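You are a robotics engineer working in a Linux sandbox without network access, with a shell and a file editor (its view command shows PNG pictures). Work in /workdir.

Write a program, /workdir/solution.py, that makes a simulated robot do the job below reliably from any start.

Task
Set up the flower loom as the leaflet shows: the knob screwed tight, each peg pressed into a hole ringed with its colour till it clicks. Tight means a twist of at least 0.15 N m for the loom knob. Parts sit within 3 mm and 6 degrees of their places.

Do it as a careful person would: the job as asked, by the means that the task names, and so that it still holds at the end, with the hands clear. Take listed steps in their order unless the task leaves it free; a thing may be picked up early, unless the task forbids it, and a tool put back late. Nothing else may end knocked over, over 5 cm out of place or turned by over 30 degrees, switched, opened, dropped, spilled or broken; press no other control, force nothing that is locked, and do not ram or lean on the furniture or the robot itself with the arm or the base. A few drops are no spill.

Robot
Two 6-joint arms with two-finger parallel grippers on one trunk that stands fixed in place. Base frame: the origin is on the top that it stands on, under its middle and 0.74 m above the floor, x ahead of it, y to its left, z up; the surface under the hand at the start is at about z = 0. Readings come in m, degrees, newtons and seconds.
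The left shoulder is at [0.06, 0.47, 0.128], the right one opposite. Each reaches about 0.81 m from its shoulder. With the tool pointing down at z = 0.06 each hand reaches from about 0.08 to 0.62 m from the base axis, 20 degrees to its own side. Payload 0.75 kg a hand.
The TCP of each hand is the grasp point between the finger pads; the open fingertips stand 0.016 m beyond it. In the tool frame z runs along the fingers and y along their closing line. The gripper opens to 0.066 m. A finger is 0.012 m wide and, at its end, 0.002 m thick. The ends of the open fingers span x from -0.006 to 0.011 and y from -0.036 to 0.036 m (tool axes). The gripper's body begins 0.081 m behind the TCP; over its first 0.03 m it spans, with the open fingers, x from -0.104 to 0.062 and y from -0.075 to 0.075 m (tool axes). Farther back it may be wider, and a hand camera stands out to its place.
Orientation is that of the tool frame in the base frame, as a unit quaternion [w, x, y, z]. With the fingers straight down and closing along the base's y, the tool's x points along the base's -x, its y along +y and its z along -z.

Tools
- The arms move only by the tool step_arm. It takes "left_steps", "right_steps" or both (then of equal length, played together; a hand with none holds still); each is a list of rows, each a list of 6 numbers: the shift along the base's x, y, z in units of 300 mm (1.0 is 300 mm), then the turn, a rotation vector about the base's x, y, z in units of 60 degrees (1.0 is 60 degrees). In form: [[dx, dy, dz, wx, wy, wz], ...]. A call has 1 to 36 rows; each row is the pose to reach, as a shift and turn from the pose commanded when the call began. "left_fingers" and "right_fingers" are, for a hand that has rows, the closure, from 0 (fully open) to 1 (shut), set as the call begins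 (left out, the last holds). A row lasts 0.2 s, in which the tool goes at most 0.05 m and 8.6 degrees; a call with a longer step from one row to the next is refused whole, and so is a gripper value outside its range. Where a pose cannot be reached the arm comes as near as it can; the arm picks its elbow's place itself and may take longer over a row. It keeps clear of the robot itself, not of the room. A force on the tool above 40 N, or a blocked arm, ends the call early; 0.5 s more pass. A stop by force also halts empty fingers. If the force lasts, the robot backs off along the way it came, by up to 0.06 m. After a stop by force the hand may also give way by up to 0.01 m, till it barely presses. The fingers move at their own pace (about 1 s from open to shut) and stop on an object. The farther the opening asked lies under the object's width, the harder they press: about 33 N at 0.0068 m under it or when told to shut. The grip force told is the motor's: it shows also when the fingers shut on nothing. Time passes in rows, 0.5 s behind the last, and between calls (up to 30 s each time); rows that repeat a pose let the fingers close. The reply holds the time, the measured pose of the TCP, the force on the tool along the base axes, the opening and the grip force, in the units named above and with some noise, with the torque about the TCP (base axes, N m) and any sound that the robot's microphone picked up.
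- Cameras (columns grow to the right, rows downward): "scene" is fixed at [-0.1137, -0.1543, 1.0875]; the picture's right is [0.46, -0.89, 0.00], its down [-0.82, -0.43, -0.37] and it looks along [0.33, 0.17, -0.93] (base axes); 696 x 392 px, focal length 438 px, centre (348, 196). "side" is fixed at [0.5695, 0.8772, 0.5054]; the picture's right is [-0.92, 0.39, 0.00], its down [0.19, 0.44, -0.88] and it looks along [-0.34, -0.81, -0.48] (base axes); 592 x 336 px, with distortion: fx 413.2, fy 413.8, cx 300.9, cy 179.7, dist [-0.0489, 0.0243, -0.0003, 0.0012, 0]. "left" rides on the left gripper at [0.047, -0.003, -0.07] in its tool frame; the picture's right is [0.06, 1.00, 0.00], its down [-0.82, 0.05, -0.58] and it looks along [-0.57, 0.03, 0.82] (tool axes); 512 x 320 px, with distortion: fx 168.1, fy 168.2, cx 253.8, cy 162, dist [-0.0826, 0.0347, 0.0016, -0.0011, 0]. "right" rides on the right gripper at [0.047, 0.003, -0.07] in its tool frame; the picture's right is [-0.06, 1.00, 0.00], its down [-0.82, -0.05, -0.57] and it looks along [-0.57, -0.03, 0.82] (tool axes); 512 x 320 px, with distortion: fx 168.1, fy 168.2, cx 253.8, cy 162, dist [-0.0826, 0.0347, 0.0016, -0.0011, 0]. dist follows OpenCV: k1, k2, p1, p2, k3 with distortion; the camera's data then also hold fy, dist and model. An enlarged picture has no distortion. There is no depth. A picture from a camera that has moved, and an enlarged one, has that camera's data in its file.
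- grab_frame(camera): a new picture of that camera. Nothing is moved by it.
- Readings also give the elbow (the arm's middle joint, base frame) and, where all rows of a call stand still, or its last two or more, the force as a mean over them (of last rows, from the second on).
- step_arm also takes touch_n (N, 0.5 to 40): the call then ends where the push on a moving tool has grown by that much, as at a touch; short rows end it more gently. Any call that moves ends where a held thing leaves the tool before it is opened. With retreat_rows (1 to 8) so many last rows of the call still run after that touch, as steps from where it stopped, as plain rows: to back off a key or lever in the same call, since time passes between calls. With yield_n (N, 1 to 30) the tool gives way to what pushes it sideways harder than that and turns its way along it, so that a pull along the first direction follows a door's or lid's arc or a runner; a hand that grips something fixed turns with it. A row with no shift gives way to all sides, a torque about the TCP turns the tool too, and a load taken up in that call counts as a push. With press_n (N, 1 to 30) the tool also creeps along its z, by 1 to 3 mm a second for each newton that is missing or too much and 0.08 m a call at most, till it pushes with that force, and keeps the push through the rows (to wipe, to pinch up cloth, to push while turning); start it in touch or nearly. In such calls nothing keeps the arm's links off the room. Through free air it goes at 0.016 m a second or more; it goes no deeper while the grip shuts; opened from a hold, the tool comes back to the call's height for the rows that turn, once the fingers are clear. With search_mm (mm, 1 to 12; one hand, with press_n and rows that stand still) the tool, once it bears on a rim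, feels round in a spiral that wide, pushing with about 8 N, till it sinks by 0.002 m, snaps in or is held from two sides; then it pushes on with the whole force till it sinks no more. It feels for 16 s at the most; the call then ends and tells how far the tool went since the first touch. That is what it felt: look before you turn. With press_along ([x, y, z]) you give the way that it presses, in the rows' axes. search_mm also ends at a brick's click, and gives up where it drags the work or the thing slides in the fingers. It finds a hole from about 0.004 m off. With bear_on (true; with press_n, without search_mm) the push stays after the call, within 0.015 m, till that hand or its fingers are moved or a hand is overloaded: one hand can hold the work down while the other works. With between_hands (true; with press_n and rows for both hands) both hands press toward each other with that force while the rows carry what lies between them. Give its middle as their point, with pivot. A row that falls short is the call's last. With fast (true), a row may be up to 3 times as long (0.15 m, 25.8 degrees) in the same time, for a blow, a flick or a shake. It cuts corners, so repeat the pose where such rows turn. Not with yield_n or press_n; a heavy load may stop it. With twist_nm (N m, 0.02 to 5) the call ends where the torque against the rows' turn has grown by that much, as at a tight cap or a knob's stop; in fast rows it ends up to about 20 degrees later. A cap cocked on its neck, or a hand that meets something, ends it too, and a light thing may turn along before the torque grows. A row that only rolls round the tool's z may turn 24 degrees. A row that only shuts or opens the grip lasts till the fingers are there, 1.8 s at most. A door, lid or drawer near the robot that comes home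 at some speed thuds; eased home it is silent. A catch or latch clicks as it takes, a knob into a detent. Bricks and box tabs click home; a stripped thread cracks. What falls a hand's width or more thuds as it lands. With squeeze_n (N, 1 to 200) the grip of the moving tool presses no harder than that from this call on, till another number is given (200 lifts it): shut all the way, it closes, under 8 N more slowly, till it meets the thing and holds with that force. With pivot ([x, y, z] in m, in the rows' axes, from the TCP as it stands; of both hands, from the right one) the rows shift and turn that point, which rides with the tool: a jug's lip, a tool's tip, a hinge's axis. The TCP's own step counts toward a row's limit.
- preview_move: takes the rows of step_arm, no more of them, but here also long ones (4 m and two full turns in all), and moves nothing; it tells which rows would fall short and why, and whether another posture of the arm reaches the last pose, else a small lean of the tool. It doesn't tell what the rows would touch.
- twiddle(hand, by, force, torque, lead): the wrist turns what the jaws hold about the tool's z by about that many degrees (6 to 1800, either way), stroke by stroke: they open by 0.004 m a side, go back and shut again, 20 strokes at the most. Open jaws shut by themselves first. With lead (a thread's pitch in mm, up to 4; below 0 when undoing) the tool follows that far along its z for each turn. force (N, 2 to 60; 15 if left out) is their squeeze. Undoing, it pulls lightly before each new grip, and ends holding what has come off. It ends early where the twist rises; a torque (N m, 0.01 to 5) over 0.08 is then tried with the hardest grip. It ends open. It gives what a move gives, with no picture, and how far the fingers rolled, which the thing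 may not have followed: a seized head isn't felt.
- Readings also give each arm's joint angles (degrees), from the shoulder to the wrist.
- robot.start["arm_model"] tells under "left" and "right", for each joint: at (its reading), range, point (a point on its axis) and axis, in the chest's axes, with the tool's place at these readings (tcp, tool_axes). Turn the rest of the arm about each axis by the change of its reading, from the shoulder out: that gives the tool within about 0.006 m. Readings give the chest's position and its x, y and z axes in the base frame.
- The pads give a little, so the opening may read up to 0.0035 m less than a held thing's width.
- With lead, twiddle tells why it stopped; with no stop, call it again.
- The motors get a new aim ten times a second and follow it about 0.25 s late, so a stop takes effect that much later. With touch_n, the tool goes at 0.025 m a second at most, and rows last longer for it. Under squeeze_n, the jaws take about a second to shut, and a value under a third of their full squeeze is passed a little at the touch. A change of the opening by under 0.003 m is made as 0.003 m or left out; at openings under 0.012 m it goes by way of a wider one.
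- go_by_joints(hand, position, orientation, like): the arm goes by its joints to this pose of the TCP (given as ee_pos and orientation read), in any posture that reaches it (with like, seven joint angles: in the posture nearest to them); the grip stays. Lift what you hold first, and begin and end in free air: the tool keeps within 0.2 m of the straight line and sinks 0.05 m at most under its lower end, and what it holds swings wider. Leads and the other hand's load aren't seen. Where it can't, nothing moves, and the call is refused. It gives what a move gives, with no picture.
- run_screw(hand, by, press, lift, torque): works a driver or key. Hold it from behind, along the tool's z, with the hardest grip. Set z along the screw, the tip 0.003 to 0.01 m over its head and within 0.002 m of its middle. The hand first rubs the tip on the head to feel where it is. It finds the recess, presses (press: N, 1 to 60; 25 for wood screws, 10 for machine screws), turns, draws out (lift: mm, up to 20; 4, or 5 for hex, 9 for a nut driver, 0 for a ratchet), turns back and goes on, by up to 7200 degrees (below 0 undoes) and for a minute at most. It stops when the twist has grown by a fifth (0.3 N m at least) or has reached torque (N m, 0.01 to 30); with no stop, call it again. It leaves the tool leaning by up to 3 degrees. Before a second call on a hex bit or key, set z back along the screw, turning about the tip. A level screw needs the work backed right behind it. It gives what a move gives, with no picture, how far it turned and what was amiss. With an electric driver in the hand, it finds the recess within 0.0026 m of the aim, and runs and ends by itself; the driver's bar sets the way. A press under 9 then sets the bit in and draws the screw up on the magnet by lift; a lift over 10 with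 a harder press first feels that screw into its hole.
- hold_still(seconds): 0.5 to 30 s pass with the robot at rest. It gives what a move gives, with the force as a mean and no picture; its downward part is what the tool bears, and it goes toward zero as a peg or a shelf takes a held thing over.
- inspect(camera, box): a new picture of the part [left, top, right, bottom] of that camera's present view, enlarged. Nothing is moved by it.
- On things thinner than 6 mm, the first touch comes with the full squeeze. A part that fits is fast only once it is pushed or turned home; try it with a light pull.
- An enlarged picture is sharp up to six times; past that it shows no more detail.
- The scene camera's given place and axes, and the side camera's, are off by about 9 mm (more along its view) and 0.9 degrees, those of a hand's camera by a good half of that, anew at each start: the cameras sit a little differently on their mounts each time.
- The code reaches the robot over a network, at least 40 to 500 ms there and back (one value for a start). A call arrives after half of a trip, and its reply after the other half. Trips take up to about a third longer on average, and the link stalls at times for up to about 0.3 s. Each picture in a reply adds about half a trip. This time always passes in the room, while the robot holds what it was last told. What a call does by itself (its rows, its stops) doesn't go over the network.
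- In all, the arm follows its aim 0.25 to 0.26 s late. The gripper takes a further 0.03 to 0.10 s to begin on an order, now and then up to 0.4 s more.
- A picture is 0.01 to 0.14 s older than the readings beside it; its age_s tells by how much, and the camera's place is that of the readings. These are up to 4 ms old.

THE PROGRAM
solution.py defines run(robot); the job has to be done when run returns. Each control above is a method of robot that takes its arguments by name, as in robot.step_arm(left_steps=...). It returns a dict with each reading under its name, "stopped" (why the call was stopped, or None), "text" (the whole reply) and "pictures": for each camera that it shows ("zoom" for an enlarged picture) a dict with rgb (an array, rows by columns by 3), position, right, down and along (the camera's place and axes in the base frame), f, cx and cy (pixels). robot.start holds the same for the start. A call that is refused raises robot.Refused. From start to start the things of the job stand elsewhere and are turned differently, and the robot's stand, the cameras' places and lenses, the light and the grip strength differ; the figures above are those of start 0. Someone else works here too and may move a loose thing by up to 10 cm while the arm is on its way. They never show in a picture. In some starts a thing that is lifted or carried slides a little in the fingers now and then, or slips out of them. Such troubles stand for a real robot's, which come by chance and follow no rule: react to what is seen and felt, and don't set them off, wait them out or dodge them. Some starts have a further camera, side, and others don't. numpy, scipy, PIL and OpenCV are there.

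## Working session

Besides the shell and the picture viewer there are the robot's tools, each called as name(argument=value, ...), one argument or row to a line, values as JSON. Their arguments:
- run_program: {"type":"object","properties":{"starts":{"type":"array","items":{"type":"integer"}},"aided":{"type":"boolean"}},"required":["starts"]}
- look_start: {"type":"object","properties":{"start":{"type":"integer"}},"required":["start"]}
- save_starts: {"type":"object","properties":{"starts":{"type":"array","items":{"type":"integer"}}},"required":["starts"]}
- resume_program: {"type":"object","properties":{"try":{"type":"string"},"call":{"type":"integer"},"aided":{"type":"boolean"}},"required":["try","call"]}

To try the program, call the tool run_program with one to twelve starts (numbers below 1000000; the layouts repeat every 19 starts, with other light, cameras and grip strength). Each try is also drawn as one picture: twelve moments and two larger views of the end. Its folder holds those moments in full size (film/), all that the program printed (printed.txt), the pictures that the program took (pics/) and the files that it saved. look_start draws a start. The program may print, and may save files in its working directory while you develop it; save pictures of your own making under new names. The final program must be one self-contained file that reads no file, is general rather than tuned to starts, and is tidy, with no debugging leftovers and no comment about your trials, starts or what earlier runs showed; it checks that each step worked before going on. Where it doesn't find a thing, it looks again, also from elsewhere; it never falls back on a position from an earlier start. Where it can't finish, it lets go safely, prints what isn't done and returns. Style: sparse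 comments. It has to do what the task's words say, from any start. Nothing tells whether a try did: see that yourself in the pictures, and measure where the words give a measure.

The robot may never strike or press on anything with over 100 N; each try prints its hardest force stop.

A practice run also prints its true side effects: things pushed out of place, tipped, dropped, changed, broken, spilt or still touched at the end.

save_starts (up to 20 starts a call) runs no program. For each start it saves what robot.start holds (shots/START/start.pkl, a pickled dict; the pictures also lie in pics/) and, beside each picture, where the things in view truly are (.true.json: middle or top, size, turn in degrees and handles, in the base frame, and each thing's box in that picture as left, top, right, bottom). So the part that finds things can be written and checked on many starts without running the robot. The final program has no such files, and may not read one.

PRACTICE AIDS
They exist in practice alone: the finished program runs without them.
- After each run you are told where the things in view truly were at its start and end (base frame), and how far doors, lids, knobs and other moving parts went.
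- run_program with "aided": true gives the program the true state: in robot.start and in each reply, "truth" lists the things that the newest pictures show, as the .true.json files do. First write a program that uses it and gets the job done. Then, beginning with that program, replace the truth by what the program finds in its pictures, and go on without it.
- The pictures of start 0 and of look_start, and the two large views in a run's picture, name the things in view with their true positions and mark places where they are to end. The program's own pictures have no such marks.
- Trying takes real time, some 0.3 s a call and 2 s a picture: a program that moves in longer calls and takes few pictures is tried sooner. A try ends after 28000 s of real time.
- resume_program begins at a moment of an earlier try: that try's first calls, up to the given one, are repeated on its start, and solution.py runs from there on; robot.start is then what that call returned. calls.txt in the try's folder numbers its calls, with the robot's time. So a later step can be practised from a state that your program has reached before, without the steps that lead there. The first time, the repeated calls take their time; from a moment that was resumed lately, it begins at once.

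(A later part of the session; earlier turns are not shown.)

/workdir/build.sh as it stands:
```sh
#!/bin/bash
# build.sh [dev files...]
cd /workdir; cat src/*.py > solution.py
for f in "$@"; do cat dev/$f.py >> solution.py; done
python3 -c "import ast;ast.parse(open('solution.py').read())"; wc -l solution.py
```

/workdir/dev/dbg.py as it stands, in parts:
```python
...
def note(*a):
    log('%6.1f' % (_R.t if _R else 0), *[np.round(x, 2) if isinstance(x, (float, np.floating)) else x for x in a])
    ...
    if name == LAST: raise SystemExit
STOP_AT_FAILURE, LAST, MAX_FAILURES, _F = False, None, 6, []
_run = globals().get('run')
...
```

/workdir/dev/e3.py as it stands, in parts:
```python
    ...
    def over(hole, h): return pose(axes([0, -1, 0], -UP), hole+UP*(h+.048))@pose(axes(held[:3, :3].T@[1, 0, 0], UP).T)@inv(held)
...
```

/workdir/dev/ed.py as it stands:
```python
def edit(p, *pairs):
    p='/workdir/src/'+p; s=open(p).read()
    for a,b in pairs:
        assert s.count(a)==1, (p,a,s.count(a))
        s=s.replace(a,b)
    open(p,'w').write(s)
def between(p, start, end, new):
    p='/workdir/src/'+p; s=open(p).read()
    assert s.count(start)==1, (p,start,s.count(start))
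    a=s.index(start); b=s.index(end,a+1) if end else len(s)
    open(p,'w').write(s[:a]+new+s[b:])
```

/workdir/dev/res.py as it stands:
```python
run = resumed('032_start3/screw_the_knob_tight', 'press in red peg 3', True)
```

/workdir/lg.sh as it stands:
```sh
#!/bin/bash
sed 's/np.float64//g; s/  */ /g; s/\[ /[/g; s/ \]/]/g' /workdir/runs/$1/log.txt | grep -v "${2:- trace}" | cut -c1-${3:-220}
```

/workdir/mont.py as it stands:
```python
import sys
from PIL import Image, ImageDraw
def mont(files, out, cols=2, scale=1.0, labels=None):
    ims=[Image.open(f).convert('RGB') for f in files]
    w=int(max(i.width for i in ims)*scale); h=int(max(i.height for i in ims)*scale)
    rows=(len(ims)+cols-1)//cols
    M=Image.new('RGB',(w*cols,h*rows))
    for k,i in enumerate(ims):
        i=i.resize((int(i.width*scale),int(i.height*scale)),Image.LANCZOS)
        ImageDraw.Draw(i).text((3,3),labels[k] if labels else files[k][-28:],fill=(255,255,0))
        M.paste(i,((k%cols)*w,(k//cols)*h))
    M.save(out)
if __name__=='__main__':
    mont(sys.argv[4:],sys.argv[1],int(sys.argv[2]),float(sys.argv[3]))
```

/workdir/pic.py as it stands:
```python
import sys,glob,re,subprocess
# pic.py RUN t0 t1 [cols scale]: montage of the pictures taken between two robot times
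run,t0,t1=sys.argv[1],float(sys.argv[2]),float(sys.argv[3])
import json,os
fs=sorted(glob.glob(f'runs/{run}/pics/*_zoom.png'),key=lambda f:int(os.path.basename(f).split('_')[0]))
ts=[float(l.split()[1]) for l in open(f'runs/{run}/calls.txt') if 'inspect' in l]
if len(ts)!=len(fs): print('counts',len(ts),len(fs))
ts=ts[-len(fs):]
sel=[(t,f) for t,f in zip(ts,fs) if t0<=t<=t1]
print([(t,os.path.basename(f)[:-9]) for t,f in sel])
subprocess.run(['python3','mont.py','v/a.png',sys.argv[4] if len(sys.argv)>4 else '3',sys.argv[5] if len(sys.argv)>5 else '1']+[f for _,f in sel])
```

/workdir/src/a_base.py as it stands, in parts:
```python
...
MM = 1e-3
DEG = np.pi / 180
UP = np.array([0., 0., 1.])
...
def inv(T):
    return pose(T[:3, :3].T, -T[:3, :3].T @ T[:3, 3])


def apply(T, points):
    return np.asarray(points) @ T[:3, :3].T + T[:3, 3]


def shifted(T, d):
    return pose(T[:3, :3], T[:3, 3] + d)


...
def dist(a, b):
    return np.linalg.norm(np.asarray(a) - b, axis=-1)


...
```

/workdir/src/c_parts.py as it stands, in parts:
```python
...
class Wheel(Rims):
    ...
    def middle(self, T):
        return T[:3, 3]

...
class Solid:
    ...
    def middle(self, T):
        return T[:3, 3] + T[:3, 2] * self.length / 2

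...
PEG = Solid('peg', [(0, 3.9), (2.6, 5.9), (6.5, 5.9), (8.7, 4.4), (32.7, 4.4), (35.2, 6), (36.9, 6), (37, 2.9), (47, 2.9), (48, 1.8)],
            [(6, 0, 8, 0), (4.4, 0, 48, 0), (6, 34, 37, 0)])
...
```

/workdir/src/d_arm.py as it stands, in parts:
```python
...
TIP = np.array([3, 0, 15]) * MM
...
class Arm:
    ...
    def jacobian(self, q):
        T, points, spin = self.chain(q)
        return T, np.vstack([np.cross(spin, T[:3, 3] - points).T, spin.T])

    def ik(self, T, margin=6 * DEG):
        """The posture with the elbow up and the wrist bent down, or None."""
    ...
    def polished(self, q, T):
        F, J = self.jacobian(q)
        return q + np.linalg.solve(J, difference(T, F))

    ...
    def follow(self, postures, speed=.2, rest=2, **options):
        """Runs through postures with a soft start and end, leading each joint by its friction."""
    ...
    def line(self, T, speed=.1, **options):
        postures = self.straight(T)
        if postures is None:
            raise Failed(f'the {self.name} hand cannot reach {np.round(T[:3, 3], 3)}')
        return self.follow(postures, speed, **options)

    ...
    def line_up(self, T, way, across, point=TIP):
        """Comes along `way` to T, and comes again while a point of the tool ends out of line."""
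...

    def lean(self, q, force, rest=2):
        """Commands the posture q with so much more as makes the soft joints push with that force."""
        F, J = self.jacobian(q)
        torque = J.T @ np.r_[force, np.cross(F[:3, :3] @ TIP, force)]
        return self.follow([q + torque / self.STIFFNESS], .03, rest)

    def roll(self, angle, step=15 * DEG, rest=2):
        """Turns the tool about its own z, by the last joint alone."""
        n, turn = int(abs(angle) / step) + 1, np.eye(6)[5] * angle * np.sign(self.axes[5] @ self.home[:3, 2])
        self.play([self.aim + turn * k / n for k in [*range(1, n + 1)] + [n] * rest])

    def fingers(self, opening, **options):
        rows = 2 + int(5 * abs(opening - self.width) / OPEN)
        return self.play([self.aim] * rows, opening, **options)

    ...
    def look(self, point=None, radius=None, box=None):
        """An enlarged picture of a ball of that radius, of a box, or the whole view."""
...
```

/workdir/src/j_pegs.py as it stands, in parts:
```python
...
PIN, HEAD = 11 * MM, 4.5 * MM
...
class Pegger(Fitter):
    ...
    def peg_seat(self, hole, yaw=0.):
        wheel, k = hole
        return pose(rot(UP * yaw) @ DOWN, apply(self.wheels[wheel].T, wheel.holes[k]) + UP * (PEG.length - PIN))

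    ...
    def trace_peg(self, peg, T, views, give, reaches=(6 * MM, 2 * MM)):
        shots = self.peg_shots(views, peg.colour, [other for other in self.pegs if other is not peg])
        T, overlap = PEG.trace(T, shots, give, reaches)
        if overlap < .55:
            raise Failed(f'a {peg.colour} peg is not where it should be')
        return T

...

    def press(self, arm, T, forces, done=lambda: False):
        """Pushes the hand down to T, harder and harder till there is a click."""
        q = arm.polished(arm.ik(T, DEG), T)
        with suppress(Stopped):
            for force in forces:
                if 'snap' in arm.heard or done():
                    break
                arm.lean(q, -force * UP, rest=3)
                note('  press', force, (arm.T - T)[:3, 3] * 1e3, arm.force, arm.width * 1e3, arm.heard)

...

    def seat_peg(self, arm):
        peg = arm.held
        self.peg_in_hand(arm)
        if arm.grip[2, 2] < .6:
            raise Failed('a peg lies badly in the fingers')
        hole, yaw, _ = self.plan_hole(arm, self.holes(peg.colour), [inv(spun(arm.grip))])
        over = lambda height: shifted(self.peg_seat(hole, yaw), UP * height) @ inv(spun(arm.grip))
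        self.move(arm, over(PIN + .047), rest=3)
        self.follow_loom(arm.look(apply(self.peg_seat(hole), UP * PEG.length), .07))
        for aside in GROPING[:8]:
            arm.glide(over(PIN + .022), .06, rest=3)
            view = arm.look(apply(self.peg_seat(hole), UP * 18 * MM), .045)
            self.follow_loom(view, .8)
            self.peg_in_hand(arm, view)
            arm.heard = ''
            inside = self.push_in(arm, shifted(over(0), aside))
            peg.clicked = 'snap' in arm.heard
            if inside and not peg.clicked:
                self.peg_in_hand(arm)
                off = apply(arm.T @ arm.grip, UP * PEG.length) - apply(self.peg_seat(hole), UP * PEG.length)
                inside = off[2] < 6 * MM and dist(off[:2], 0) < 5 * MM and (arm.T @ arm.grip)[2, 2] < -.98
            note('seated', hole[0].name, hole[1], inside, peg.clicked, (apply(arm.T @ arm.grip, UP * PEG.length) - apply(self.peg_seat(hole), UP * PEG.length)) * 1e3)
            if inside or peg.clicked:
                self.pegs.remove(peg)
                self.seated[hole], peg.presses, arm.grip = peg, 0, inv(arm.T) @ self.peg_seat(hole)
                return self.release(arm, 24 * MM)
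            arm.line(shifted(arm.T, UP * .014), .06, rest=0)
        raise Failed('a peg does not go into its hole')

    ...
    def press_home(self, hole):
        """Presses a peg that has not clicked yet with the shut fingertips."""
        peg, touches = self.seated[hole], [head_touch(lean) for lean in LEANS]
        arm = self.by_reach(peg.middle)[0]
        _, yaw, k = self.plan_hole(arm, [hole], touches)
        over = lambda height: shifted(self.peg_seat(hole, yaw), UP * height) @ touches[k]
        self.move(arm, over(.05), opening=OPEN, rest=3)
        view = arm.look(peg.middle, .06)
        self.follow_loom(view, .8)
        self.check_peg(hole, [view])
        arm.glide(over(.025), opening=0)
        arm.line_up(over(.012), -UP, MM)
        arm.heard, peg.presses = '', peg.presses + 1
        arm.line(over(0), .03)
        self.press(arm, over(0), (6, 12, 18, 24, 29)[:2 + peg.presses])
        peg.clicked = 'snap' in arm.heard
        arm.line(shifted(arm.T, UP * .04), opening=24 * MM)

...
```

resume_program(
  try="032_start3",
  call=245,
)

```text
start 3: the program ran to its end; ended at 609 s after 24 calls; force stops 0; side effects: flower loom peg inner2 is still touched; picture: runs/034_start3/film.png
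truly, at the start (base frame, m): loom base middle [0.213, -0.037, 0.035], turned -7.0 degrees; loom ring middle [0.456, 0.326, 0.013], turned 128.0 degrees; loom disc middle [0.411, -0.275, 0.021], turned 177.0 degrees; loom knob middle [0.296, -0.227, 0.014], turned 179.0 degrees; loom peg middle [0.045, -0.162, 0.006], turned -32.0 degrees; loom peg middle [0.269, 0.213, 0.012], turned -6.0 degrees; loom peg middle [0.079, 0.187, 0.006], turned 91.0 degrees; loom peg middle [0.396, -0.447, 0.01], turned -14.0 degrees; loom peg middle [0.246, 0.376, 0.012], turned -86.0 degrees; loom peg middle [0.415, -0.407, 0.012], turned 154.0 degrees; loom peg middle [0.264, -0.469, 0.006], turned -122.0 degrees; loom peg middle [0.164, 0.377, 0.006], turned -107.0 degrees; loom peg middle [0.124, 0.202, 0.006], turned 121.0 degrees; loom peg middle [0.465, -0.41, 0.01], turned -59.0 degrees; loom peg middle [0.242, 0.215, 0.032], turned -91.0 degrees; loom peg middle [0.069, -0.239, 0.006], turned -149.0 degrees
truly, at the end (base frame, m): loom base middle [0.213, -0.038, 0.035], turned -8.0 degrees; loom ring middle [0.213, -0.038, 0.035], turned 82.0 degrees; loom disc middle [0.213, -0.038, 0.043], turned -98.0 degrees; loom knob middle [0.213, -0.038, 0.068], turned 172.0 degrees; loom peg middle [0.045, -0.162, 0.006], turned -32.0 degrees; loom peg middle [0.269, 0.214, 0.012], turned -6.0 degrees; loom peg middle [0.079, 0.187, 0.006], turned 91.0 degrees; loom peg middle [0.396, -0.447, 0.01], turned -14.0 degrees; loom peg middle [0.246, 0.376, 0.012], turned -86.0 degrees; loom peg middle [0.415, -0.407, 0.012], turned 154.0 degrees; loom peg middle [0.264, -0.469, 0.006], turned -122.0 degrees; loom peg middle [0.164, 0.377, 0.006], turned -107.0 degrees; loom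 peg middle [0.124, 0.202, 0.006], turned 121.0 degrees; loom peg middle [0.465, -0.41, 0.01], turned -60.0 degrees; loom peg middle [0.202, 0.005, 0.059], turned 17.0 degrees; loom peg middle [0.069, -0.239, 0.006], turned -149.0 degrees
Could not press in purple peg 1 this time: a purple peg is not where it should be.
```

```bash
cd /workdir && ./lg.sh 034_start3 | grep -v "follow\|hover\|saved" | tail -120
```

```text
 0.0 STEP press in purple peg 1
 564.6 pegs purple [249.4 215.5 31.6] [0.2 0.1 -100.] yellow [276.2 214. 12.3] [-11. -99.4 -1.4] before 2
 564.6 plan head 26.0 [7. 23.8 31.4 35.8 40.] 0.0 tool z [-25.7 0.1 -96.6]
 579.9 take peg [0.3 0.3 -0.1] width 10.4 [0.2 0.2 0.7]
 582.2 peg in hand left [2.8 -0.2 6.8] [25.7 -0.1 96.6] -> [4.2 0.2 5.9] [24.9 1.2 96.8] across 0.89
 594.6 peg in hand left [3.9 0.2 6.9] [24.9 1.2 96.8] -> [2.8 -0. 8.1] [27.8 1.6 96.1] across 0.37
 599.3 feel [-0.1 0.1 8.1] [-0.1 -1.4 3.8] 
 601.4 press 3 [0.3 -0.7 3.3] [1.7 -4.7 11.4] 10.4 
 603.6 press 7 [0.5 1.4 2.3] [-0.3 1.3 12.1] 10.4 
 605.7 press 12 [-0.2 2.7 0.3] [-1.2 -0.3 14.2] 10.4 
 607.8 press 17 [-0.9 5.4 -7.2] [0.4 -4.7 14.6] 8.0 
 607.8 FAILED Failed('a purple peg is not where it should be')
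```

```bash
cd /workdir && ls runs | tr '\n' ' '; for r in runs/0{19,20,21,22,23,24}*; do echo "== $r"; grep -h "press \|set_on\|seated" $r/log.txt 2>/dev/null | grep -v STEP | sed 's/np.float64//g; s/  */ /g; s/\[ /[/g; s/ \]/]/g' | grep -B3 -A0 " press [0-9]" | grep -v "^--" | cut -c1-110 | head -40; done | head -150; python3 pic.py 034_start3 594 610 2 1
```

```text
002_start0 003_start0 004_start0 004_start4 004_start9 005_start0 006_start0 007_start0 008_start0 008_start1 009_start0 010_start3 011_start3 012_start3 013_start0 013_start1 013_start15 013_start2 013_start3 013_start4 013_start5 013_start8 014_start0 014_start15 014_start3 014_start8 015_start0 015_start15 015_start3 015_start8 016_start0 017_start0 018_start0 018_start15 018_start8 019_start0 020_start0 021_start0 022_start0 023_start0 024_start0 024_start1 024_start2 024_start3 024_start4 024_start5 025_start1 026_start1 026_start2 027_start1 028_start1 029_start1 030_start5 031_start5 032_start1 032_start3 032_start5 032_start6 032_start7 032_start8 033_start3 034_start3 == runs/019_start0
== runs/020_start0
== runs/021_start0
== runs/022_start0
== runs/023_start0
 539.9 set_on 3.0 [-0.2 0.3 4.1] [-0.4 0.1 6.5] 
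 541.9 press 7 [-0.3 -0.6 -1.3] [2.6 4.5 15.4] 10.5 heard: snap
 541.9 seated disc 6 True [-0.7 -0.3 -1.3]
 633.7 set_on 3.0 [0.8 2.7 9.1] [1.9 3.5 10.5] 
 638.6 set_on 3.0 [-0.3 1.2 4.9] [-0.9 0. 6.1] 
 640.6 press 7 [0.1 -0.4 -1.3] [0.2 0.4 11.2] 10.5 heard: snap
== runs/024_start0
 318.8 set_on -3.0 [0.5 0.8 3.5] [-0.1 1.1 10.5] 
 323.5 set_on -3.0 [0.1 -1.2 -0.4] [2.5 4.6 9.3] 
 605.9 set_on 3.0 [0.6 -0.1 6.4] [0.1 0.4 5.] 
 607.9 press 7 [-1.2 -1.7 -0.9] [-3. -3.5 8.4] 10.3 heard: snap
 607.9 seated disc 6 True [-0.9 -1.9 -0.9]
 700.5 set_on 3.0 [0.3 1.1 4.1] [-0.5 0.9 5.9] 
 702.4 press 7 [0.1 -0.4 -1.9] [-0.6 0.6 12.3] 10.5 heard: snap
 702.4 seated disc 4 True [0. 0.5 -1.9]
 760.3 set_on 3.0 [-0.5 -1.3 4.3] [-1.6 -0.3 7.3] 
 762.3 press 7 [-0.2 0.9 -1.2] [-0.7 2.2 12.] 10.5 heard: snap
 762.3 seated disc 2 True [-0.9 -0.2 -1.2]
 826.9 set_on 3.0 [1.7 -3.8 9.5] [3.9 -6.5 11.9] 
 834.4 set_on 3.0 [1.1 -2.2 6.7] [0.3 -1.7 8.1] 
 836.3 press 7 [-0. -0.2 4.7] [-0.7 1.2 15.1] 10.5 
 838.1 press 12 [-0.4 0.3 2.9] [2.6 -3.9 20.] 10.5 
 839.9 press 17 [-1.5 2.7 -1.9] [2.3 -4.5 23.4] 10.5 heard: snap
 839.9 seated disc 0 True [-0.7 1.2 -1.8]
 916.5 set_on 3.0 [-0.5 0.7 4.8] [-0.4 -0.2 7.4] 
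 918.5 press 7 [-0.3 -0.4 -1.2] [0.7 3.4 13.2] 10.5 heard: snap
 918.5 seated disc 5 True [-0.9 0.1 -1.2]
 978.0 set_on 3.0 [-0.2 -1.6 5.] [-0.6 -0.7 6.] 
 980.0 press 7 [-0.1 1. -1.3] [1.1 -1.8 11.4] 10.5 heard: snap
 980.0 seated disc 3 True [-0.3 -0.4 -1.3]
1091.8 set_on 3.0 [-1.4 0.2 8.2] [0.9 -1.3 3.8] 
1099.3 set_on 3.0 [-0.5 0.7 7.2] [-0.8 1.6 5.7] 
1101.3 press 7 [-0.5 0.7 1.3] [0.2 -1. 10.2] 10.5 
1103.0 press 12 [-1. 1.1 1.1] [5.6 -8.3 13.9] 10.5 
1104.8 press 17 [-1. 1. 1.1] [4.4 -4.5 17.4] 10.5 
1106.6 press 22 [-1.7 1.3 0.9] [8.7 -13.7 22.9] 10.5 
== runs/024_start1
 394.7 set_on -3.0 [2. 3.4 4.3] [3.9 5.9 14.1] 
 406.7 set_on -3.0 [1. -0.8 0.6] [4.7 8.9 12.9] 
1181.4 set_on 3.0 [1.2 -0.7 5.] [0.2 1.1 6.4] 
1183.6 press 7 [-0.3 -0.1 -1.2] [0.7 -1.1 13.1] 10.6 heard: snap
1183.6 seated disc 4 True [0.7 -0.7 -1.2]
1250.9 set_on 3.0 [0.4 1. 4.1] [2.3 3.4 7.9] 
1253.2 press 7 [-0.4 -0.4 -0.4] [4. 7.5 14.5] 10.7 heard: snap
1253.2 seated disc 6 True [-0.1 0.4 -0.4]
1324.7 set_on 3.0 [1. -1.5 7.3] [-0.2 -0.9 7.3] 
1327.0 press 7 [0.2 -0.3 3.3] [-0.7 3. 13.3] 10.7 
1329.0 press 12 [-1.3 1.6 -1.4] [0.1 -0.8 14.7] 10.7 heard: snap
1329.0 seated disc 2 True [-0.6 0.6 -1.4]
1400.1 set_on 3.0 [-0.5 -1. 5.6] [0.6 -0.6 5.7] 
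1402.3 press 7 [-0.1 0.7 -1.] [0.5 -0.3 11.5] 10.7 heard: snap
1402.3 seated disc 0 True [-0.8 -0.2 -0.9]
1742.7 set_on 3.0 [-0.1 -0.4 4.4] [-1.6 3. 6.2] 
1744.9 press 7 [-0.4 0.3 -0.8] [-1.1 1.2 10.4] 10.7 heard: snap
1744.9 seated disc 3 True [-1. -0.3 -0.8]
2589.1 set_on 3.0 [-0.2 0.4 5.4] [-0.3 1.6 5.7] 
2591.3 press 7 [-0. -1.1 -1.2] [3.9 4.2 13.2] 10.7 heard: snap
2591.3 seated disc 7 True [-0.2 -1. -1.2]
2893.3 set_on 3.0 [0.3 2. 6.4] [2. 5.6 9.1] 
2895.6 press 7 [0.7 0.7 5.8] [1.9 4.7 17.3] 10.4 
2897.7 press 12 [-0.6 -3. -6.] [1. 3.8 14.3] 8.2 heard: snap
2897.7 seated disc 5 True [-0.6 -2.1 -5.9]
3266.3 set_on 3.0 [0.2 0.5 4.1] [1. 1.5 5.] 
3268.6 press 7 [0.3 -1.4 0.] [4.2 8. 14.7] 10.7 
3270.6 press 12 [-0.2 -3.4 -0.8] [4.2 7.8 18.9] 10.7 
3272.7 press 17 [-3.2 -7.1 -11.6] [2.7 4.9 17.3] 7.8 
3274.7 press 22 [-5.9 -11.4 -18.6] [0.4 1. 16.9] 7.7 
== runs/024_start2
 280.3 set_on -4.0 [-0.2 0.6 -1.3] [1.2 4.4 11.] 
 332.2 set_on -3.0 [0.6 0.2 -1.8] [1.2 5. 8.7] 
 632.1 set_on 3.0 [0.3 -1.6 5.7] [-0.5 -2. 6.3] 
 634.2 press 7 [-0.1 1.5 -1.3] [-1.9 3.8 10.8] 10.5 heard: snap
 634.2 seated disc 2 True [-0. -0.1 -1.3]
 705.8 set_on 3.0 [0.3 1.1 4.8] [-0.2 -0.2 7.] 
 707.8 press 7 [-0.4 -0.7 -1.6] [0.6 -0.5 10.3] 10.5 heard: snap
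 707.8 seated disc 4 True [-0.3 0.1 -1.6]
 767.9 set_on 3.0 [1.2 -1.6 6.2] [-0.1 0.7 7.2] 
 770.0 press 7 [0.2 -0.6 4.8] [0.3 -0.3 16.3] 10.5 
 772.0 press 12 [-1.3 2.1 -2.7] [2.6 -2.2 15.6] 10.5 heard: snap
 772.0 seated disc 0 True [-0.3 1.2 -2.7]
 843.6 set_on 3.0 [0.4 0.9 3.7] [0.1 0.6 4.5] 
 845.7 press 7 [-0.8 -0.5 -0.6] [1.5 0.8 11.9] 8.5 
 847.6 press 12 [-1.5 -1.4 -2.] [1.6 3.7 14.] 8.5 
 849.5 press 17 [-2.2 -1.9 -3.9] [5.9 8.7 16.8] 8.2 
 851.4 press 22 [-2.8 -2.9 -5.5] [1. 1.5 18.1] 7.8 
== runs/024_start3
 322.9 set_on -4.0 [-0.7 0.4 0.5] [-3.3 -8. 7.6] 
 386.7 set_on -3.0 [-1.1 0.6 -0.3] [0.3 1.4 10.7] 
 725.0 set_on 3.0 [0.8 -1.2 6.8] [0.2 -1.1 6.7] 
 727.3 press 7 [0.9 1. 2.4] [1.9 -3.8 12.2] 10.4 
 729.4 press 12 [0.4 2.3 -0.7] [1.8 -7.5 16.4] 10.4 
 731.5 press 17 [-0.8 5.5 -8.5] [2.1 -9.5 13.3] 8.0 heard: snap
 731.5 seated disc 0 True [-0. 6.2 -8.4]
 803.6 set_on 3.0 [1.4 -1.4 6.9] [0.3 -1.1 6.8] 
 806.0 press 7 [-0.3 1. -0.7] [1.3 -4.7 14.2] 10.6 heard: snap
 806.0 seated disc 2 True [1.1 -0.1 -0.7]
 882.2 set_on 3.0 [0.3 1.1 5.] [0.5 1. 7.7] 
 884.6 press 7 [-0.4 -0.6 -1.1] [2.4 3.3 13.3] 10.4 heard: snap
 884.6 seated disc 4 True [0. 0.3 -1.1]
 961.4 set_on 3.0 [1.2 -1. 7.2] [0.7 -1.9 6.9] 
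 963.8 press 7 [0.3 -0.1 2.8] [2.8 -3.5 14.8] 10.6 
 965.9 press 12 [-0.8 1.3 -0.9] [2.6 -5.9 15.8] 10.6 heard: snap
== runs/024_start4
 412.5 set_on -3.0 [0.2 -0.6 3.] [0.3 -0.6 14.4] 
 417.3 set_on -3.0 [0.2 -0.3 -0.] [2.4 2.5 10.] 
 645.2 set_on 3.0 [1.6 -0.7 6.2] [0.8 -2.2 6.8] 
 647.2 press 7 [-0.8 0.9 -1.] [-0.1 -1. 11.9] 10.6 heard: snap
 647.2 seated disc 2 True [0.9 0.6 -1.]
 711.8 set_on 3.0 [0.3 1. 6.4] [0.4 0. 8.1] 
 713.8 press 7 [-0.5 -1.2 -1.2] [0. -1.6 8.4] 10.6 heard: snap
 713.8 seated disc 4 True [-0.6 -0.7 -1.2]
 807.4 set_on 3.0 [0.6 -0.8 6.] [0.3 0.5 6.9] 
 809.4 press 7 [-0. 0. 1.3] [1.6 1.8 12.2] 10.6 
 811.2 press 12 [-0.5 -0.4 0.5] [1.3 3.3 15.8] 10.6 
 812.9 press 17 [-0.7 -0.5 0.5] [5.7 11.2 22.4] 10.6 
 814.7 press 22 [-0.7 -0.6 0.5] [4. 8.9 23.5] 10.6 
 814.7 seated disc 6 False [-0.2 -1.5 0.5]
1061.0 set_on 3.0 [-0.4 -0.6 7.3] [0.6 -1.3 8.] 
1062.9 press 7 [-0.3 0.6 0.4] [2.1 -3. 12.2] 10.6 heard: snap
== runs/024_start5
 300.1 set_on -4.0 [0.4 0.5 -0.1] [4.7 7.3 10.8] 
 360.7 set_on -3.0 [0.5 0.3 -0.8] [3.1 4.4 9.7] 
 642.0 set_on 3.0 [0.8 -1.6 7.3] [-0.1 0.4 6.] 
 644.3 press 7 [-0.1 -0.2 3.2] [-1.6 2.8 12.7] 10.5 
 646.3 press 12 [-1.5 1.9 -4.1] [2.7 -4.5 12.9] 8.4 heard: snap
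 762.4 set_on 3.0 [2.3 0.8 8.4] [-0.7 1. 8.8] 
 771.0 set_on 3.0 [2.5 3.8 8.1] [-1.3 -1.7 5.9] 
 776.7 set_on 3.0 [2. 4. 7.4] [3.3 4.9 9.] 
 778.9 press 7 [1.4 2.1 6.] [3.1 6.7 16.1] 10.9 
 780.9 press 12 [-1.3 0. -1.5] [2.9 7.4 15.] 8.0 
 783.0 press 17 [-1.9 -0.5 -1.7] [1.6 2.6 20.3] 7.7 
 785.0 press 22 [-3.1 -2.2 -2.5] [3.9 8.7 26.8] 7.7 
 785.0 seated disc 4 False [-1.6 0.8 -2.5]
 964.4 set_on 3.0 [1. -1.2 6.7] [-0.5 -0.6 7.7] 
 966.6 press 7 [-0.6 1.2 -0.9] [-4. 4.2 9.] 10.9 heard: snap
 966.6 seated disc 2 True [0.2 0.2 -0.9]
1033.8 set_on 3.0 [1.1 -2. 6.9] [2.8 -3.8 6.7] 
1036.0 press 7 [0.5 -0.5 4.4] [5.5 -5.2 16.9] 10.9 
1038.0 press 12 [-1.9 1.8 -1.8] [0.1 -0.7 15.2] 10.9 heard: snap
1038.0 seated disc 6 True [-1.1 0.4 -1.7]
1105.4 set_on 3.0 [0.6 1.1 5.3] [-0.5 -0.2 7.6] 
1107.7 press 7 [0.1 -0.4 -0.7] [2.1 3.2 11.9] 10.5 heard: snap
1107.7 seated disc 4 True [0.5 0.7 -0.7]
1172.0 set_on 3.0 [0.8 -1.1 5.9] [0. 0.5 6.6] 
1174.2 press 7 [-0.7 0.9 -1.] [0.7 -0.7 11.8] 10.5 heard: snap
counts 89 8
[(595.0, '305'), (608.2, '312')]
```

View /workdir/v/a.png

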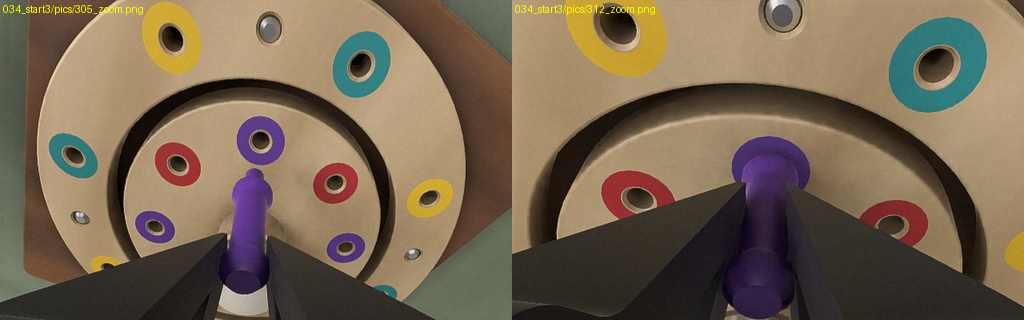

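```bash
cd /workdir/dev && python3 - <<'E'
from ed import *
between('d_arm.py','    def lean(','    def roll(','''    def lean(self, q, force, rest=2, rocking=0.):
        """Commands the posture q with so much more as makes the soft joints push with that force."""
        F, J = self.jacobian(q)
        q = q + J.T @ np.r_[force, np.cross(F[:3, :3] @ TIP, force)] / self.STIFFNESS
        sways = [q + np.eye(6)[4] * rocking * way for way in (1, -1) if rocking]
        return self.follow(sways + [q], .015 if rocking else .03, rest)

''')
between('j_pegs.py','    def press(','    def seat_peg(','''    def press(self, arm, T, force):
        """Pushes the hand down to T, rocking a little so that the peg does not jam; True if it clicked."""
        with suppress(Stopped):
            arm.lean(arm.polished(arm.ik(T, DEG), T), -force * UP, 3, .7 * DEG)
        note('  press', force, (arm.T - T)[:3, 3] * 1e3, arm.force, arm.width * 1e3, arm.heard)
        return 'snap' in arm.heard

    def push_in(self, arm, T):
        """Feels the held peg's pin into its hole and pushes it towards the hand's pose T; False if it met the rim."""
        pin, width = apply(arm.grip, UP * PEG.length), arm.width
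        height = lambda: (apply(arm.T, pin) - apply(T, pin))[2]
        arm.line_up(shifted(T, UP * (PIN + 4 * MM)), -UP, MM, pin)
        arm.line(shifted(T, UP * (PIN - 4 * MM)), .03)
        note('  feel', (apply(arm.T, pin) - apply(T, pin)) * 1e3, arm.force, arm.heard)
        for force, limit in ((2, 10.2), (4, 9.5), (7, 7.5), (10, 5.5), (13, 5.5)):
            if height() > limit * MM:
                return False
            if self.press(arm, shifted(T, UP * max(height() - 3 * MM, 0)), force) or height() < -2 * MM or arm.width < width - .6 * MM:
                break
            note('  at', height() * 1e3)
        return True

    def stands_in(self, arm, seat):
        """Looks whether the held peg stands in its hole, wherever it has slid to in the fingers."""
        view = arm.look(PEG.middle(seat), .035)
        T = self.trace_peg(arm.held, shifted(seat, UP * 4 * MM), [view], (.3 * MM, .3 * MM, 5 * MM, .03, .03), (9 * MM, 2 * MM))
        arm.grip, off = inv(arm.T) @ T, T[:3, 3] - seat[:3, 3]
        note('stands', off * 1e3, T[:3, 2] * 100)
        return off[2] < 7.5 * MM and dist(off[:2], 0) < 5 * MM and T[2, 2] < -.98

''')
between('j_pegs.py','            inside = self.push_in(','                self.pegs.remove(peg)','''            inside = self.push_in(arm, shifted(over(0), aside))
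            peg.clicked = 'snap' in arm.heard
            note('seated', hole[0].name, hole[1], inside, peg.clicked)
            if peg.clicked or inside and self.stands_in(arm, self.peg_seat(hole)):
''')
edit('j_pegs.py',("""        self.press(arm, over(0), (6, 12, 18, 24, 29)[:2 + peg.presses])
        peg.clicked = 'snap' in arm.heard
""","""        peg.clicked = any(self.press(arm, over(MM), force) for force in (5, 10, 15, 21, 27)[:2 + peg.presses])
"""),("        arm.line(over(0), .03)\n","        arm.line(over(MM), .03)\n"))
E
cd .. && ./build.sh dbg && (cat /tmp/mon.txt | tail -2; pgrep -f mon | head)
```

```text
2187 solution.py
11:44:23 327 0.03 1
11:45:23 303 0.01 1
5550
```

```bash
cd /workdir && sed -i 's/MAX_FAILURES, _F = False, None, 6, \[\]/MAX_FAILURES, _F = False, None, 8, []/' dev/dbg.py && cat > dev/x_home.py <<'E'
_push = Pegger.push_in
def _soft(self, arm, T):
    pin = apply(arm.grip, UP * PEG.length)
    height = lambda: (apply(arm.T, pin) - apply(T, pin))[2]
    if len(self.seated) % 2 == 0: return _push(self, arm, T)
    arm.line_up(shifted(T, UP * (PIN + 4 * MM)), -UP, MM, pin)
    arm.line(shifted(T, UP * (PIN - 4 * MM)), .03)
    for k in range(3):
        if height() < 4.5 * MM or height() > 10.2 * MM: break
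        self.press(arm, shifted(T, UP * max(height() - 3 * MM, 0)), 1 + k)
    return height() < 5.5 * MM
Pegger.push_in = _soft
E
echo "run = resumed('032_start3/screw_the_knob_tight', 'press in teal peg 1', False)" > dev/res.py; ./build.sh dbg x_home res
```

```text
2200 solution.py
```

resume_program(
  try="032_start3",
  call=245,
)

```text
start 3: the program ran to its end; ended at 1581 s after 447 calls; force stops 0; side effects: flower loom peg inner4 is still touched; picture: runs/035_start3/film.png
truly, at the start (base frame, m): loom base middle [0.213, -0.037, 0.035], turned -7.0 degrees; loom ring middle [0.456, 0.326, 0.013], turned 128.0 degrees; loom disc middle [0.411, -0.275, 0.021], turned 177.0 degrees; loom knob middle [0.296, -0.227, 0.014], turned 179.0 degrees; loom peg middle [0.045, -0.162, 0.006], turned -32.0 degrees; loom peg middle [0.269, 0.213, 0.012], turned -6.0 degrees; loom peg middle [0.079, 0.187, 0.006], turned 91.0 degrees; loom peg middle [0.396, -0.447, 0.01], turned -14.0 degrees; loom peg middle [0.246, 0.376, 0.012], turned -86.0 degrees; loom peg middle [0.415, -0.407, 0.012], turned 154.0 degrees; loom peg middle [0.264, -0.469, 0.006], turned -122.0 degrees; loom peg middle [0.164, 0.377, 0.006], turned -107.0 degrees; loom peg middle [0.124, 0.202, 0.006], turned 121.0 degrees; loom peg middle [0.465, -0.41, 0.01], turned -59.0 degrees; loom peg middle [0.242, 0.215, 0.032], turned -91.0 degrees; loom peg middle [0.069, -0.239, 0.006], turned -149.0 degrees
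truly, at the end (base frame, m): loom base middle [0.213, -0.037, 0.035], turned -9.0 degrees; loom ring middle [0.212, -0.037, 0.035], turned 81.0 degrees; loom disc middle [0.213, -0.037, 0.043], turned -99.0 degrees; loom knob middle [0.213, -0.037, 0.068], turned 171.0 degrees; loom peg middle [0.045, -0.162, 0.006], turned -32.0 degrees; loom peg middle [0.268, 0.214, 0.012], turned -6.0 degrees; loom peg middle [0.079, 0.187, 0.006], turned 91.0 degrees; loom peg middle [0.396, -0.447, 0.01], turned -14.0 degrees; loom peg middle [0.246, 0.377, 0.012], turned -86.0 degrees; loom peg middle [0.415, -0.407, 0.012], turned 154.0 degrees; loom peg middle [0.264, -0.469, 0.006], turned -122.0 degrees; loom peg middle [0.164, 0.377, 0.006], turned -107.0 degrees; loom peg middle [0.124, 0.202, 0.006], turned 121.0 degrees; loom peg middle [0.465, -0.41, 0.01], turned -61.0 degrees; loom peg middle [0.203, 0.005, 0.055], turned 16.0 degrees; loom peg middle [0.069, -0.239, 0.006], turned -149.0 degrees
Could not press in purple peg 2 this time: a purple peg is not where it should be.
Could not press in purple peg 2 this time: a purple peg is not where it should be.
Could not press in purple peg 2 this time: a purple peg is not where it should be.
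Could not press in purple peg 2 this time: a purple peg is not where it should be.
Could not press in purple peg 2 this time: a purple peg is not where it should be.
Could not press in purple peg 2 this time: a purple peg is not where it should be.
Could not press in purple peg 2 this time: a purple peg is not where it should be.
Could not press in purple peg 2 this time: a purple peg is not where it should be.
```

```bash
cd /workdir; ./lg.sh 035_start3 | grep -v "follow\|hover\|saved\|trace\|taker\|take peg" | cut -c1-150 | tail -150
```

```text
 0.0 STEP press in purple peg 1
 564.7 pegs purple [249.4 215.6 31.7] [0.3 0.2 -100.] yellow [276.2 214. 12.4] [-11.2 -99.4 -0.8] before 2
 564.7 plan head 26.0 [7. 23.8 31.4 35.8 40.] 0.0 tool z [-25.6 0.2 -96.7]
 582.4 peg in hand left [3. -0.4 6.6] [25.8 -0.3 96.6] -> [4.6 0.2 6.1] [24. 0.6 97.1] across 1.3
 594.8 peg in hand left [4.3 0.2 6.9] [24. 0.6 97.1] -> [3.4 0.1 7.3] [26.6 0.5 96.4] across 0.57
 599.6 feel [0.1 -0. 7.8] [0.8 -2.9 3.9] 
 602.3 press 2 [0.6 -0.2 1.] [0.6 -1.2 4.6] 10.4 
 602.3 at 5.84
 605.0 press 4 [0.4 1.1 0.6] [-1.1 2.9 7.6] 10.4 
 605.0 at 3.43
 608.0 press 7 [0.2 1.5 1.7] [-0.5 2.1 11.7] 10.4 
 608.0 at 2.13
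 610.7 press 10 [0. 1.9 -1.4] [1.4 -5.7 13.6] 10.4 heard: snap
 610.7 seated disc 0 True True
 616.7 STEP press in purple peg 2
 623.2 pegs purple [262.1 -373. 12.1] [-14.2 -99. 0.6] before 1
 623.2 plan ends 60.0 [6. 4.5 39.6 1. 40.] 4.0 tool z [-0.1 -0.6 -100.]
 653.6 STEP press in purple peg 2
 660.2 pegs purple [301.6 -380.4 11.4] [23.6 -97.1 -2.] before 1
 660.2 plan shaft 24.0 [7.6 26.2 40. -0.7 40.] 0.0 tool z [-0.5 2. -100.]
 684.1 peg in hand right [23.3 -0. 10.8] [-100. -0.3 -0.3] -> [22.9 -0. 11.4] [-100. -0.3 -2.9] across 0.33
 701.0 peg in hand left [3.1 -1. 6.7] [25.9 0.2 96.6] -> [1.9 -0.1 8.9] [28.5 0.8 95.9] across 0.99
 708.1 peg in hand left [2.5 -0. 7.3] [28.5 0.8 95.9] -> [3.3 0.3 6.8] [25.7 -0.1 96.6] across 0.49
 722.2 press 1 [0.5 0. 0.9] [0.9 -4.3 5.4] 10.6 
 724.9 press 2 [0. 1.8 0.7] [-1. 7.9 5.4] 10.6 
 724.9 seated disc 2 True False
 724.9 FAILED Failed('a purple peg is not where it should be')
 754.5 STEP press in purple peg 2
 765.9 pegs purple [102.7 97.3 6.2] [-92.3 38.5 2.4] before 1
 765.9 plan shaft 24.0 [7.6 40. 40. 1.6 12.] 0.0 tool z [-2.2 0.9 -100.]
 794.6 peg in hand left [23.7 -1.3 10.9] [-100. -0.5 0.2] -> [25. 0.4 10.] [-100. -0.3 2.8] across 1.95
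 819.5 peg in hand right [3.8 0.7 7.5] [26.2 0.1 96.5] -> [1.7 -0.2 9.6] [28.3 1. 95.9] across 1.09
 826.4 peg in hand right [2.4 -0. 7.7] [28.3 1. 95.9] -> [2.1 -0.3 9.] [27.5 1.3 96.1] across 0.38
 833.8 press 1 [-0.5 -0.3 -0.1] [-2.9 -4.5 3.7] 10.6 
 836.5 press 2 [-0.1 0.4 2.] [0.1 0.2 8.9] 10.6 
 836.5 seated disc 4 True False
 836.5 FAILED Failed('a purple peg is not where it should be')
 865.3 STEP press in purple peg 2
 872.6 pegs purple [221.6 -176.8 6.6] [-48.3 -87.6 0.5] before 1
 872.6 plan shaft 24.0 [7.6 17.1 40. -0.6 40.] 0.48 tool z [18. -10.5 -97.8]
 906.6 FAILED Failed('a purple peg is not where it should be')
 929.7 STEP press in purple peg 2
 937.3 pegs purple [365.6 -125.3 6.6] [65.2 75.8 -0.1] before 1
 937.3 plan shaft 24.0 [7.6 40. 40. 2.1 40.] 0.0 tool z [-0.1 -0.1 -100.]
 958.8 peg in hand right [23.9 -3.7 11.2] [-100. -0.6 0.1] -> [23.9 -0. 11.2] [-100. -0.7 -2.1] across 3.63
 977.4 peg in hand left [3.3 0. 7.2] [26. 0.3 96.6] -> [4. -0.1 7.3] [26.5 0.2 96.4] across 0.69
 984.4 peg in hand left [4. -0.1 7.4] [26.5 0.2 96.4] -> [5.5 0.2 5.] [23.4 -0.5 97.2] across 0.29
 998.3 press 1 [0.7 -0.4 -0.1] [0.5 -3.1 4.3] 10.6 
 998.3 seated disc 2 True False
 998.3 FAILED Failed('a purple peg is not where it should be')
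1027.5 STEP look round
1116.5 studied ring [219. -38.6 43.3] 0.23 -8.76
1116.5 stock [3, 4, 4, 4] [219.6 -38.7 69.3]
1116.5 STEP press in purple peg 2
1131.9 pegs purple [95.3 78. 6.8] [-88.8 46. 1.6] before 1
1131.9 plan shaft 24.0 [7.6 40. 40. -0.6 12.5] 0.48 tool z [-11. -17.7 -97.8]
1173.1 peg in hand left [22.2 1.9 11.9] [-100. -0.2 -0.2] -> [24.2 0.4 12.7] [-100. -0.1 0.] across 2.61
1195.0 peg in hand right [3.6 0.7 7.4] [25.4 0.1 96.7] -> [1.8 -0.2 9.4] [27.6 0.9 96.1] across 1.01
1201.9 peg in hand right [2.4 -0.1 7.6] [27.6 0.9 96.1] -> [2. -0.5 9.1] [27.1 1.7 96.2] across 0.43
1212.6 press 1 [0. 0.7 0.6] [1.4 4. 5.8] 10.6 
1215.3 press 2 [0.2 0.7 1.5] [0.4 1.6 7.9] 10.6 
1217.8 press 3 [0.6 1.4 2.5] [1.2 3.1 9.8] 10.6 
1217.8 seated disc 4 True False
1217.8 FAILED Failed('a purple peg is not where it should be')
1246.1 STEP press in purple peg 2
1253.3 pegs purple [222.8 -177.5 6.3] [-49.5 -86.9 1.2] before 1
1253.3 plan shaft 24.0 [7.6 16.4 40. -1. 40.] 0.48 tool z [17.5 -11.3 -97.8]
1286.4 peg in hand right [22.2 6.7 13.5] [-100. -1.1 -0.8] -> [22.3 -0.1 12.5] [-100. -0.1 -2.5] across 6.71
1305.2 peg in hand left [1.9 -0.8 6.7] [26. -0.2 96.5] -> [0.5 -0. 9.7] [28.8 -0.5 95.7] across 0.92
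1312.1 peg in hand left [1.3 0.1 7.6] [28.8 -0.5 95.7] -> [2.6 0.3 7.9] [25.9 -0.5 96.6] across 1.31
1319.6 press 1 [1.2 0.2 0.7] [0.3 2. 3.4] 10.6 
1322.3 press 2 [0.9 0.3 1.3] [1. 0.8 6.9] 10.6 
1325.0 press 3 [0.6 0.6 1.4] [-1.5 5.6 5.6] 10.6 
1325.0 seated disc 2 True False
1325.0 FAILED Failed('a purple peg is not where it should be')
1354.3 STEP press in purple peg 2
1365.8 pegs purple [99.2 100.4 5.3] [-92.9 37. 0.6] before 1
1365.8 plan shaft 24.0 [7.6 40. 37.9 0.7 10.4] 0.0 tool z [-0.6 0.2 -100.]
1392.9 peg in hand left [22.9 0.1 11.3] [-100. -0. -0.4] -> [24.2 0.4 9.6] [-100. -0.2 1.5] across 0.53
1411.4 peg in hand right [2.7 0.4 6.8] [25.9 0. 96.6] -> [1.3 -0.2 8.1] [27.3 1. 96.2] across 0.74
1418.2 peg in hand right [1.8 -0.1 6.9] [27.3 1. 96.2] -> [1.7 -0.4 7.6] [26.4 1.4 96.4] across 0.33
1425.7 press 1 [0.7 0.8 0.1] [1.8 5.8 6.3] 10.6 
1428.4 press 2 [0.5 1. 1.9] [2. 4. 9.1] 10.6 
1428.4 seated disc 4 True False
1428.4 FAILED Failed('a purple peg is not where it should be')
1456.5 STEP look round
1538.6 studied ring [218.8 -38.6 43.5] 0.11 -8.98
1538.6 stock [3, 4, 4, 4] [219.3 -38.6 69.5]
1538.6 STEP press in purple peg 2
1546.2 pegs purple [221.7 -177.2 6.8] [-44.4 -89.6 0.6] before 1
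1546.2 plan shaft 24.0 [7.6 18.6 40. -0.5 40.] 0.48 tool z [18.4 -9.8 -97.8]
1579.7 FAILED Failed('a purple peg is not where it should be')
```

```bash
cd /workdir; ./lg.sh 035_start3 | awk '$1>865 && $1<960 || $1>1246 && $1<1290 || $1>1538' | cut -c1-170; python3 pic.py 035_start3 724 726 3 1; cp v/a.png v/b.png; python3 pic.py 035_start3 870 908 3 1
```

```text
 865.3 STEP press in purple peg 2
 872.6 pegs purple [221.6 -176.8 6.6] [-48.3 -87.6 0.5] before 1
 872.6 plan shaft 24.0 [7.6 17.1 40. -0.6 40.] 0.48 tool z [18. -10.5 -97.8]
 882.3 hover [-0.2 -0.5 -0.1] [-47.8 -87.8 -2.6]
 892.0 take peg [0.7 -0.3 -3.3] width 7.6 [1.2 -7.2 -2.9]
 906.6 FAILED Failed('a purple peg is not where it should be')
 929.7 STEP press in purple peg 2
 937.3 pegs purple [365.6 -125.3 6.6] [65.2 75.8 -0.1] before 1
 937.3 plan shaft 24.0 [7.6 40. 40. 2.1 40.] 0.0 tool z [-0.1 -0.1 -100.]
 941.8 hover [-0. -0.1 -0.4] [65.3 75.7 -2.3]
 950.5 take peg [-0.4 0. -0.6] width 7.6 [-0.3 3.9 -0.7]
 958.8 peg in hand right [23.9 -3.7 11.2] [-100. -0.6 0.1] -> [23.9 -0. 11.2] [-100. -0.7 -2.1] across 3.63
1246.1 STEP press in purple peg 2
1253.3 pegs purple [222.8 -177.5 6.3] [-49.5 -86.9 1.2] before 1
1253.3 plan shaft 24.0 [7.6 16.4 40. -1. 40.] 0.48 tool z [17.5 -11.3 -97.8]
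1262.4 hover [-0.2 -0.7 0.1] [-49.1 -87.1 -2.]
1272.1 take peg [0.8 0.2 -3.1] width 7.6 [1.3 -6.5 -2.9]
1286.4 peg in hand right [22.2 6.7 13.5] [-100. -1.1 -0.8] -> [22.3 -0.1 12.5] [-100. -0.1 -2.5] across 6.71
1538.6 studied ring [218.8 -38.6 43.5] 0.11 -8.98
1538.6 stock [3, 4, 4, 4] [219.3 -38.6 69.5]
1538.6 saved look_round_1538 call 432
1538.6 STEP press in purple peg 2
1546.2 pegs purple [221.7 -177.2 6.8] [-44.4 -89.6 0.6] before 1
1546.2 plan shaft 24.0 [7.6 18.6 40. -0.5 40.] 0.48 tool z [18.4 -9.8 -97.8]
1555.1 hover [-0.3 -0.3 -0.1] [-43.9 -89.8 -2.4]
1564.9 take peg [0.7 -0.4 -2.9] width 7.6 [1.4 -6.9 -2.8]
1579.7 FAILED Failed('a purple peg is not where it should be')
counts 207 126
[(725.3, '370')]
counts 207 126
[(873.0, '437'), (882.7, '439'), (907.0, '449')]
```

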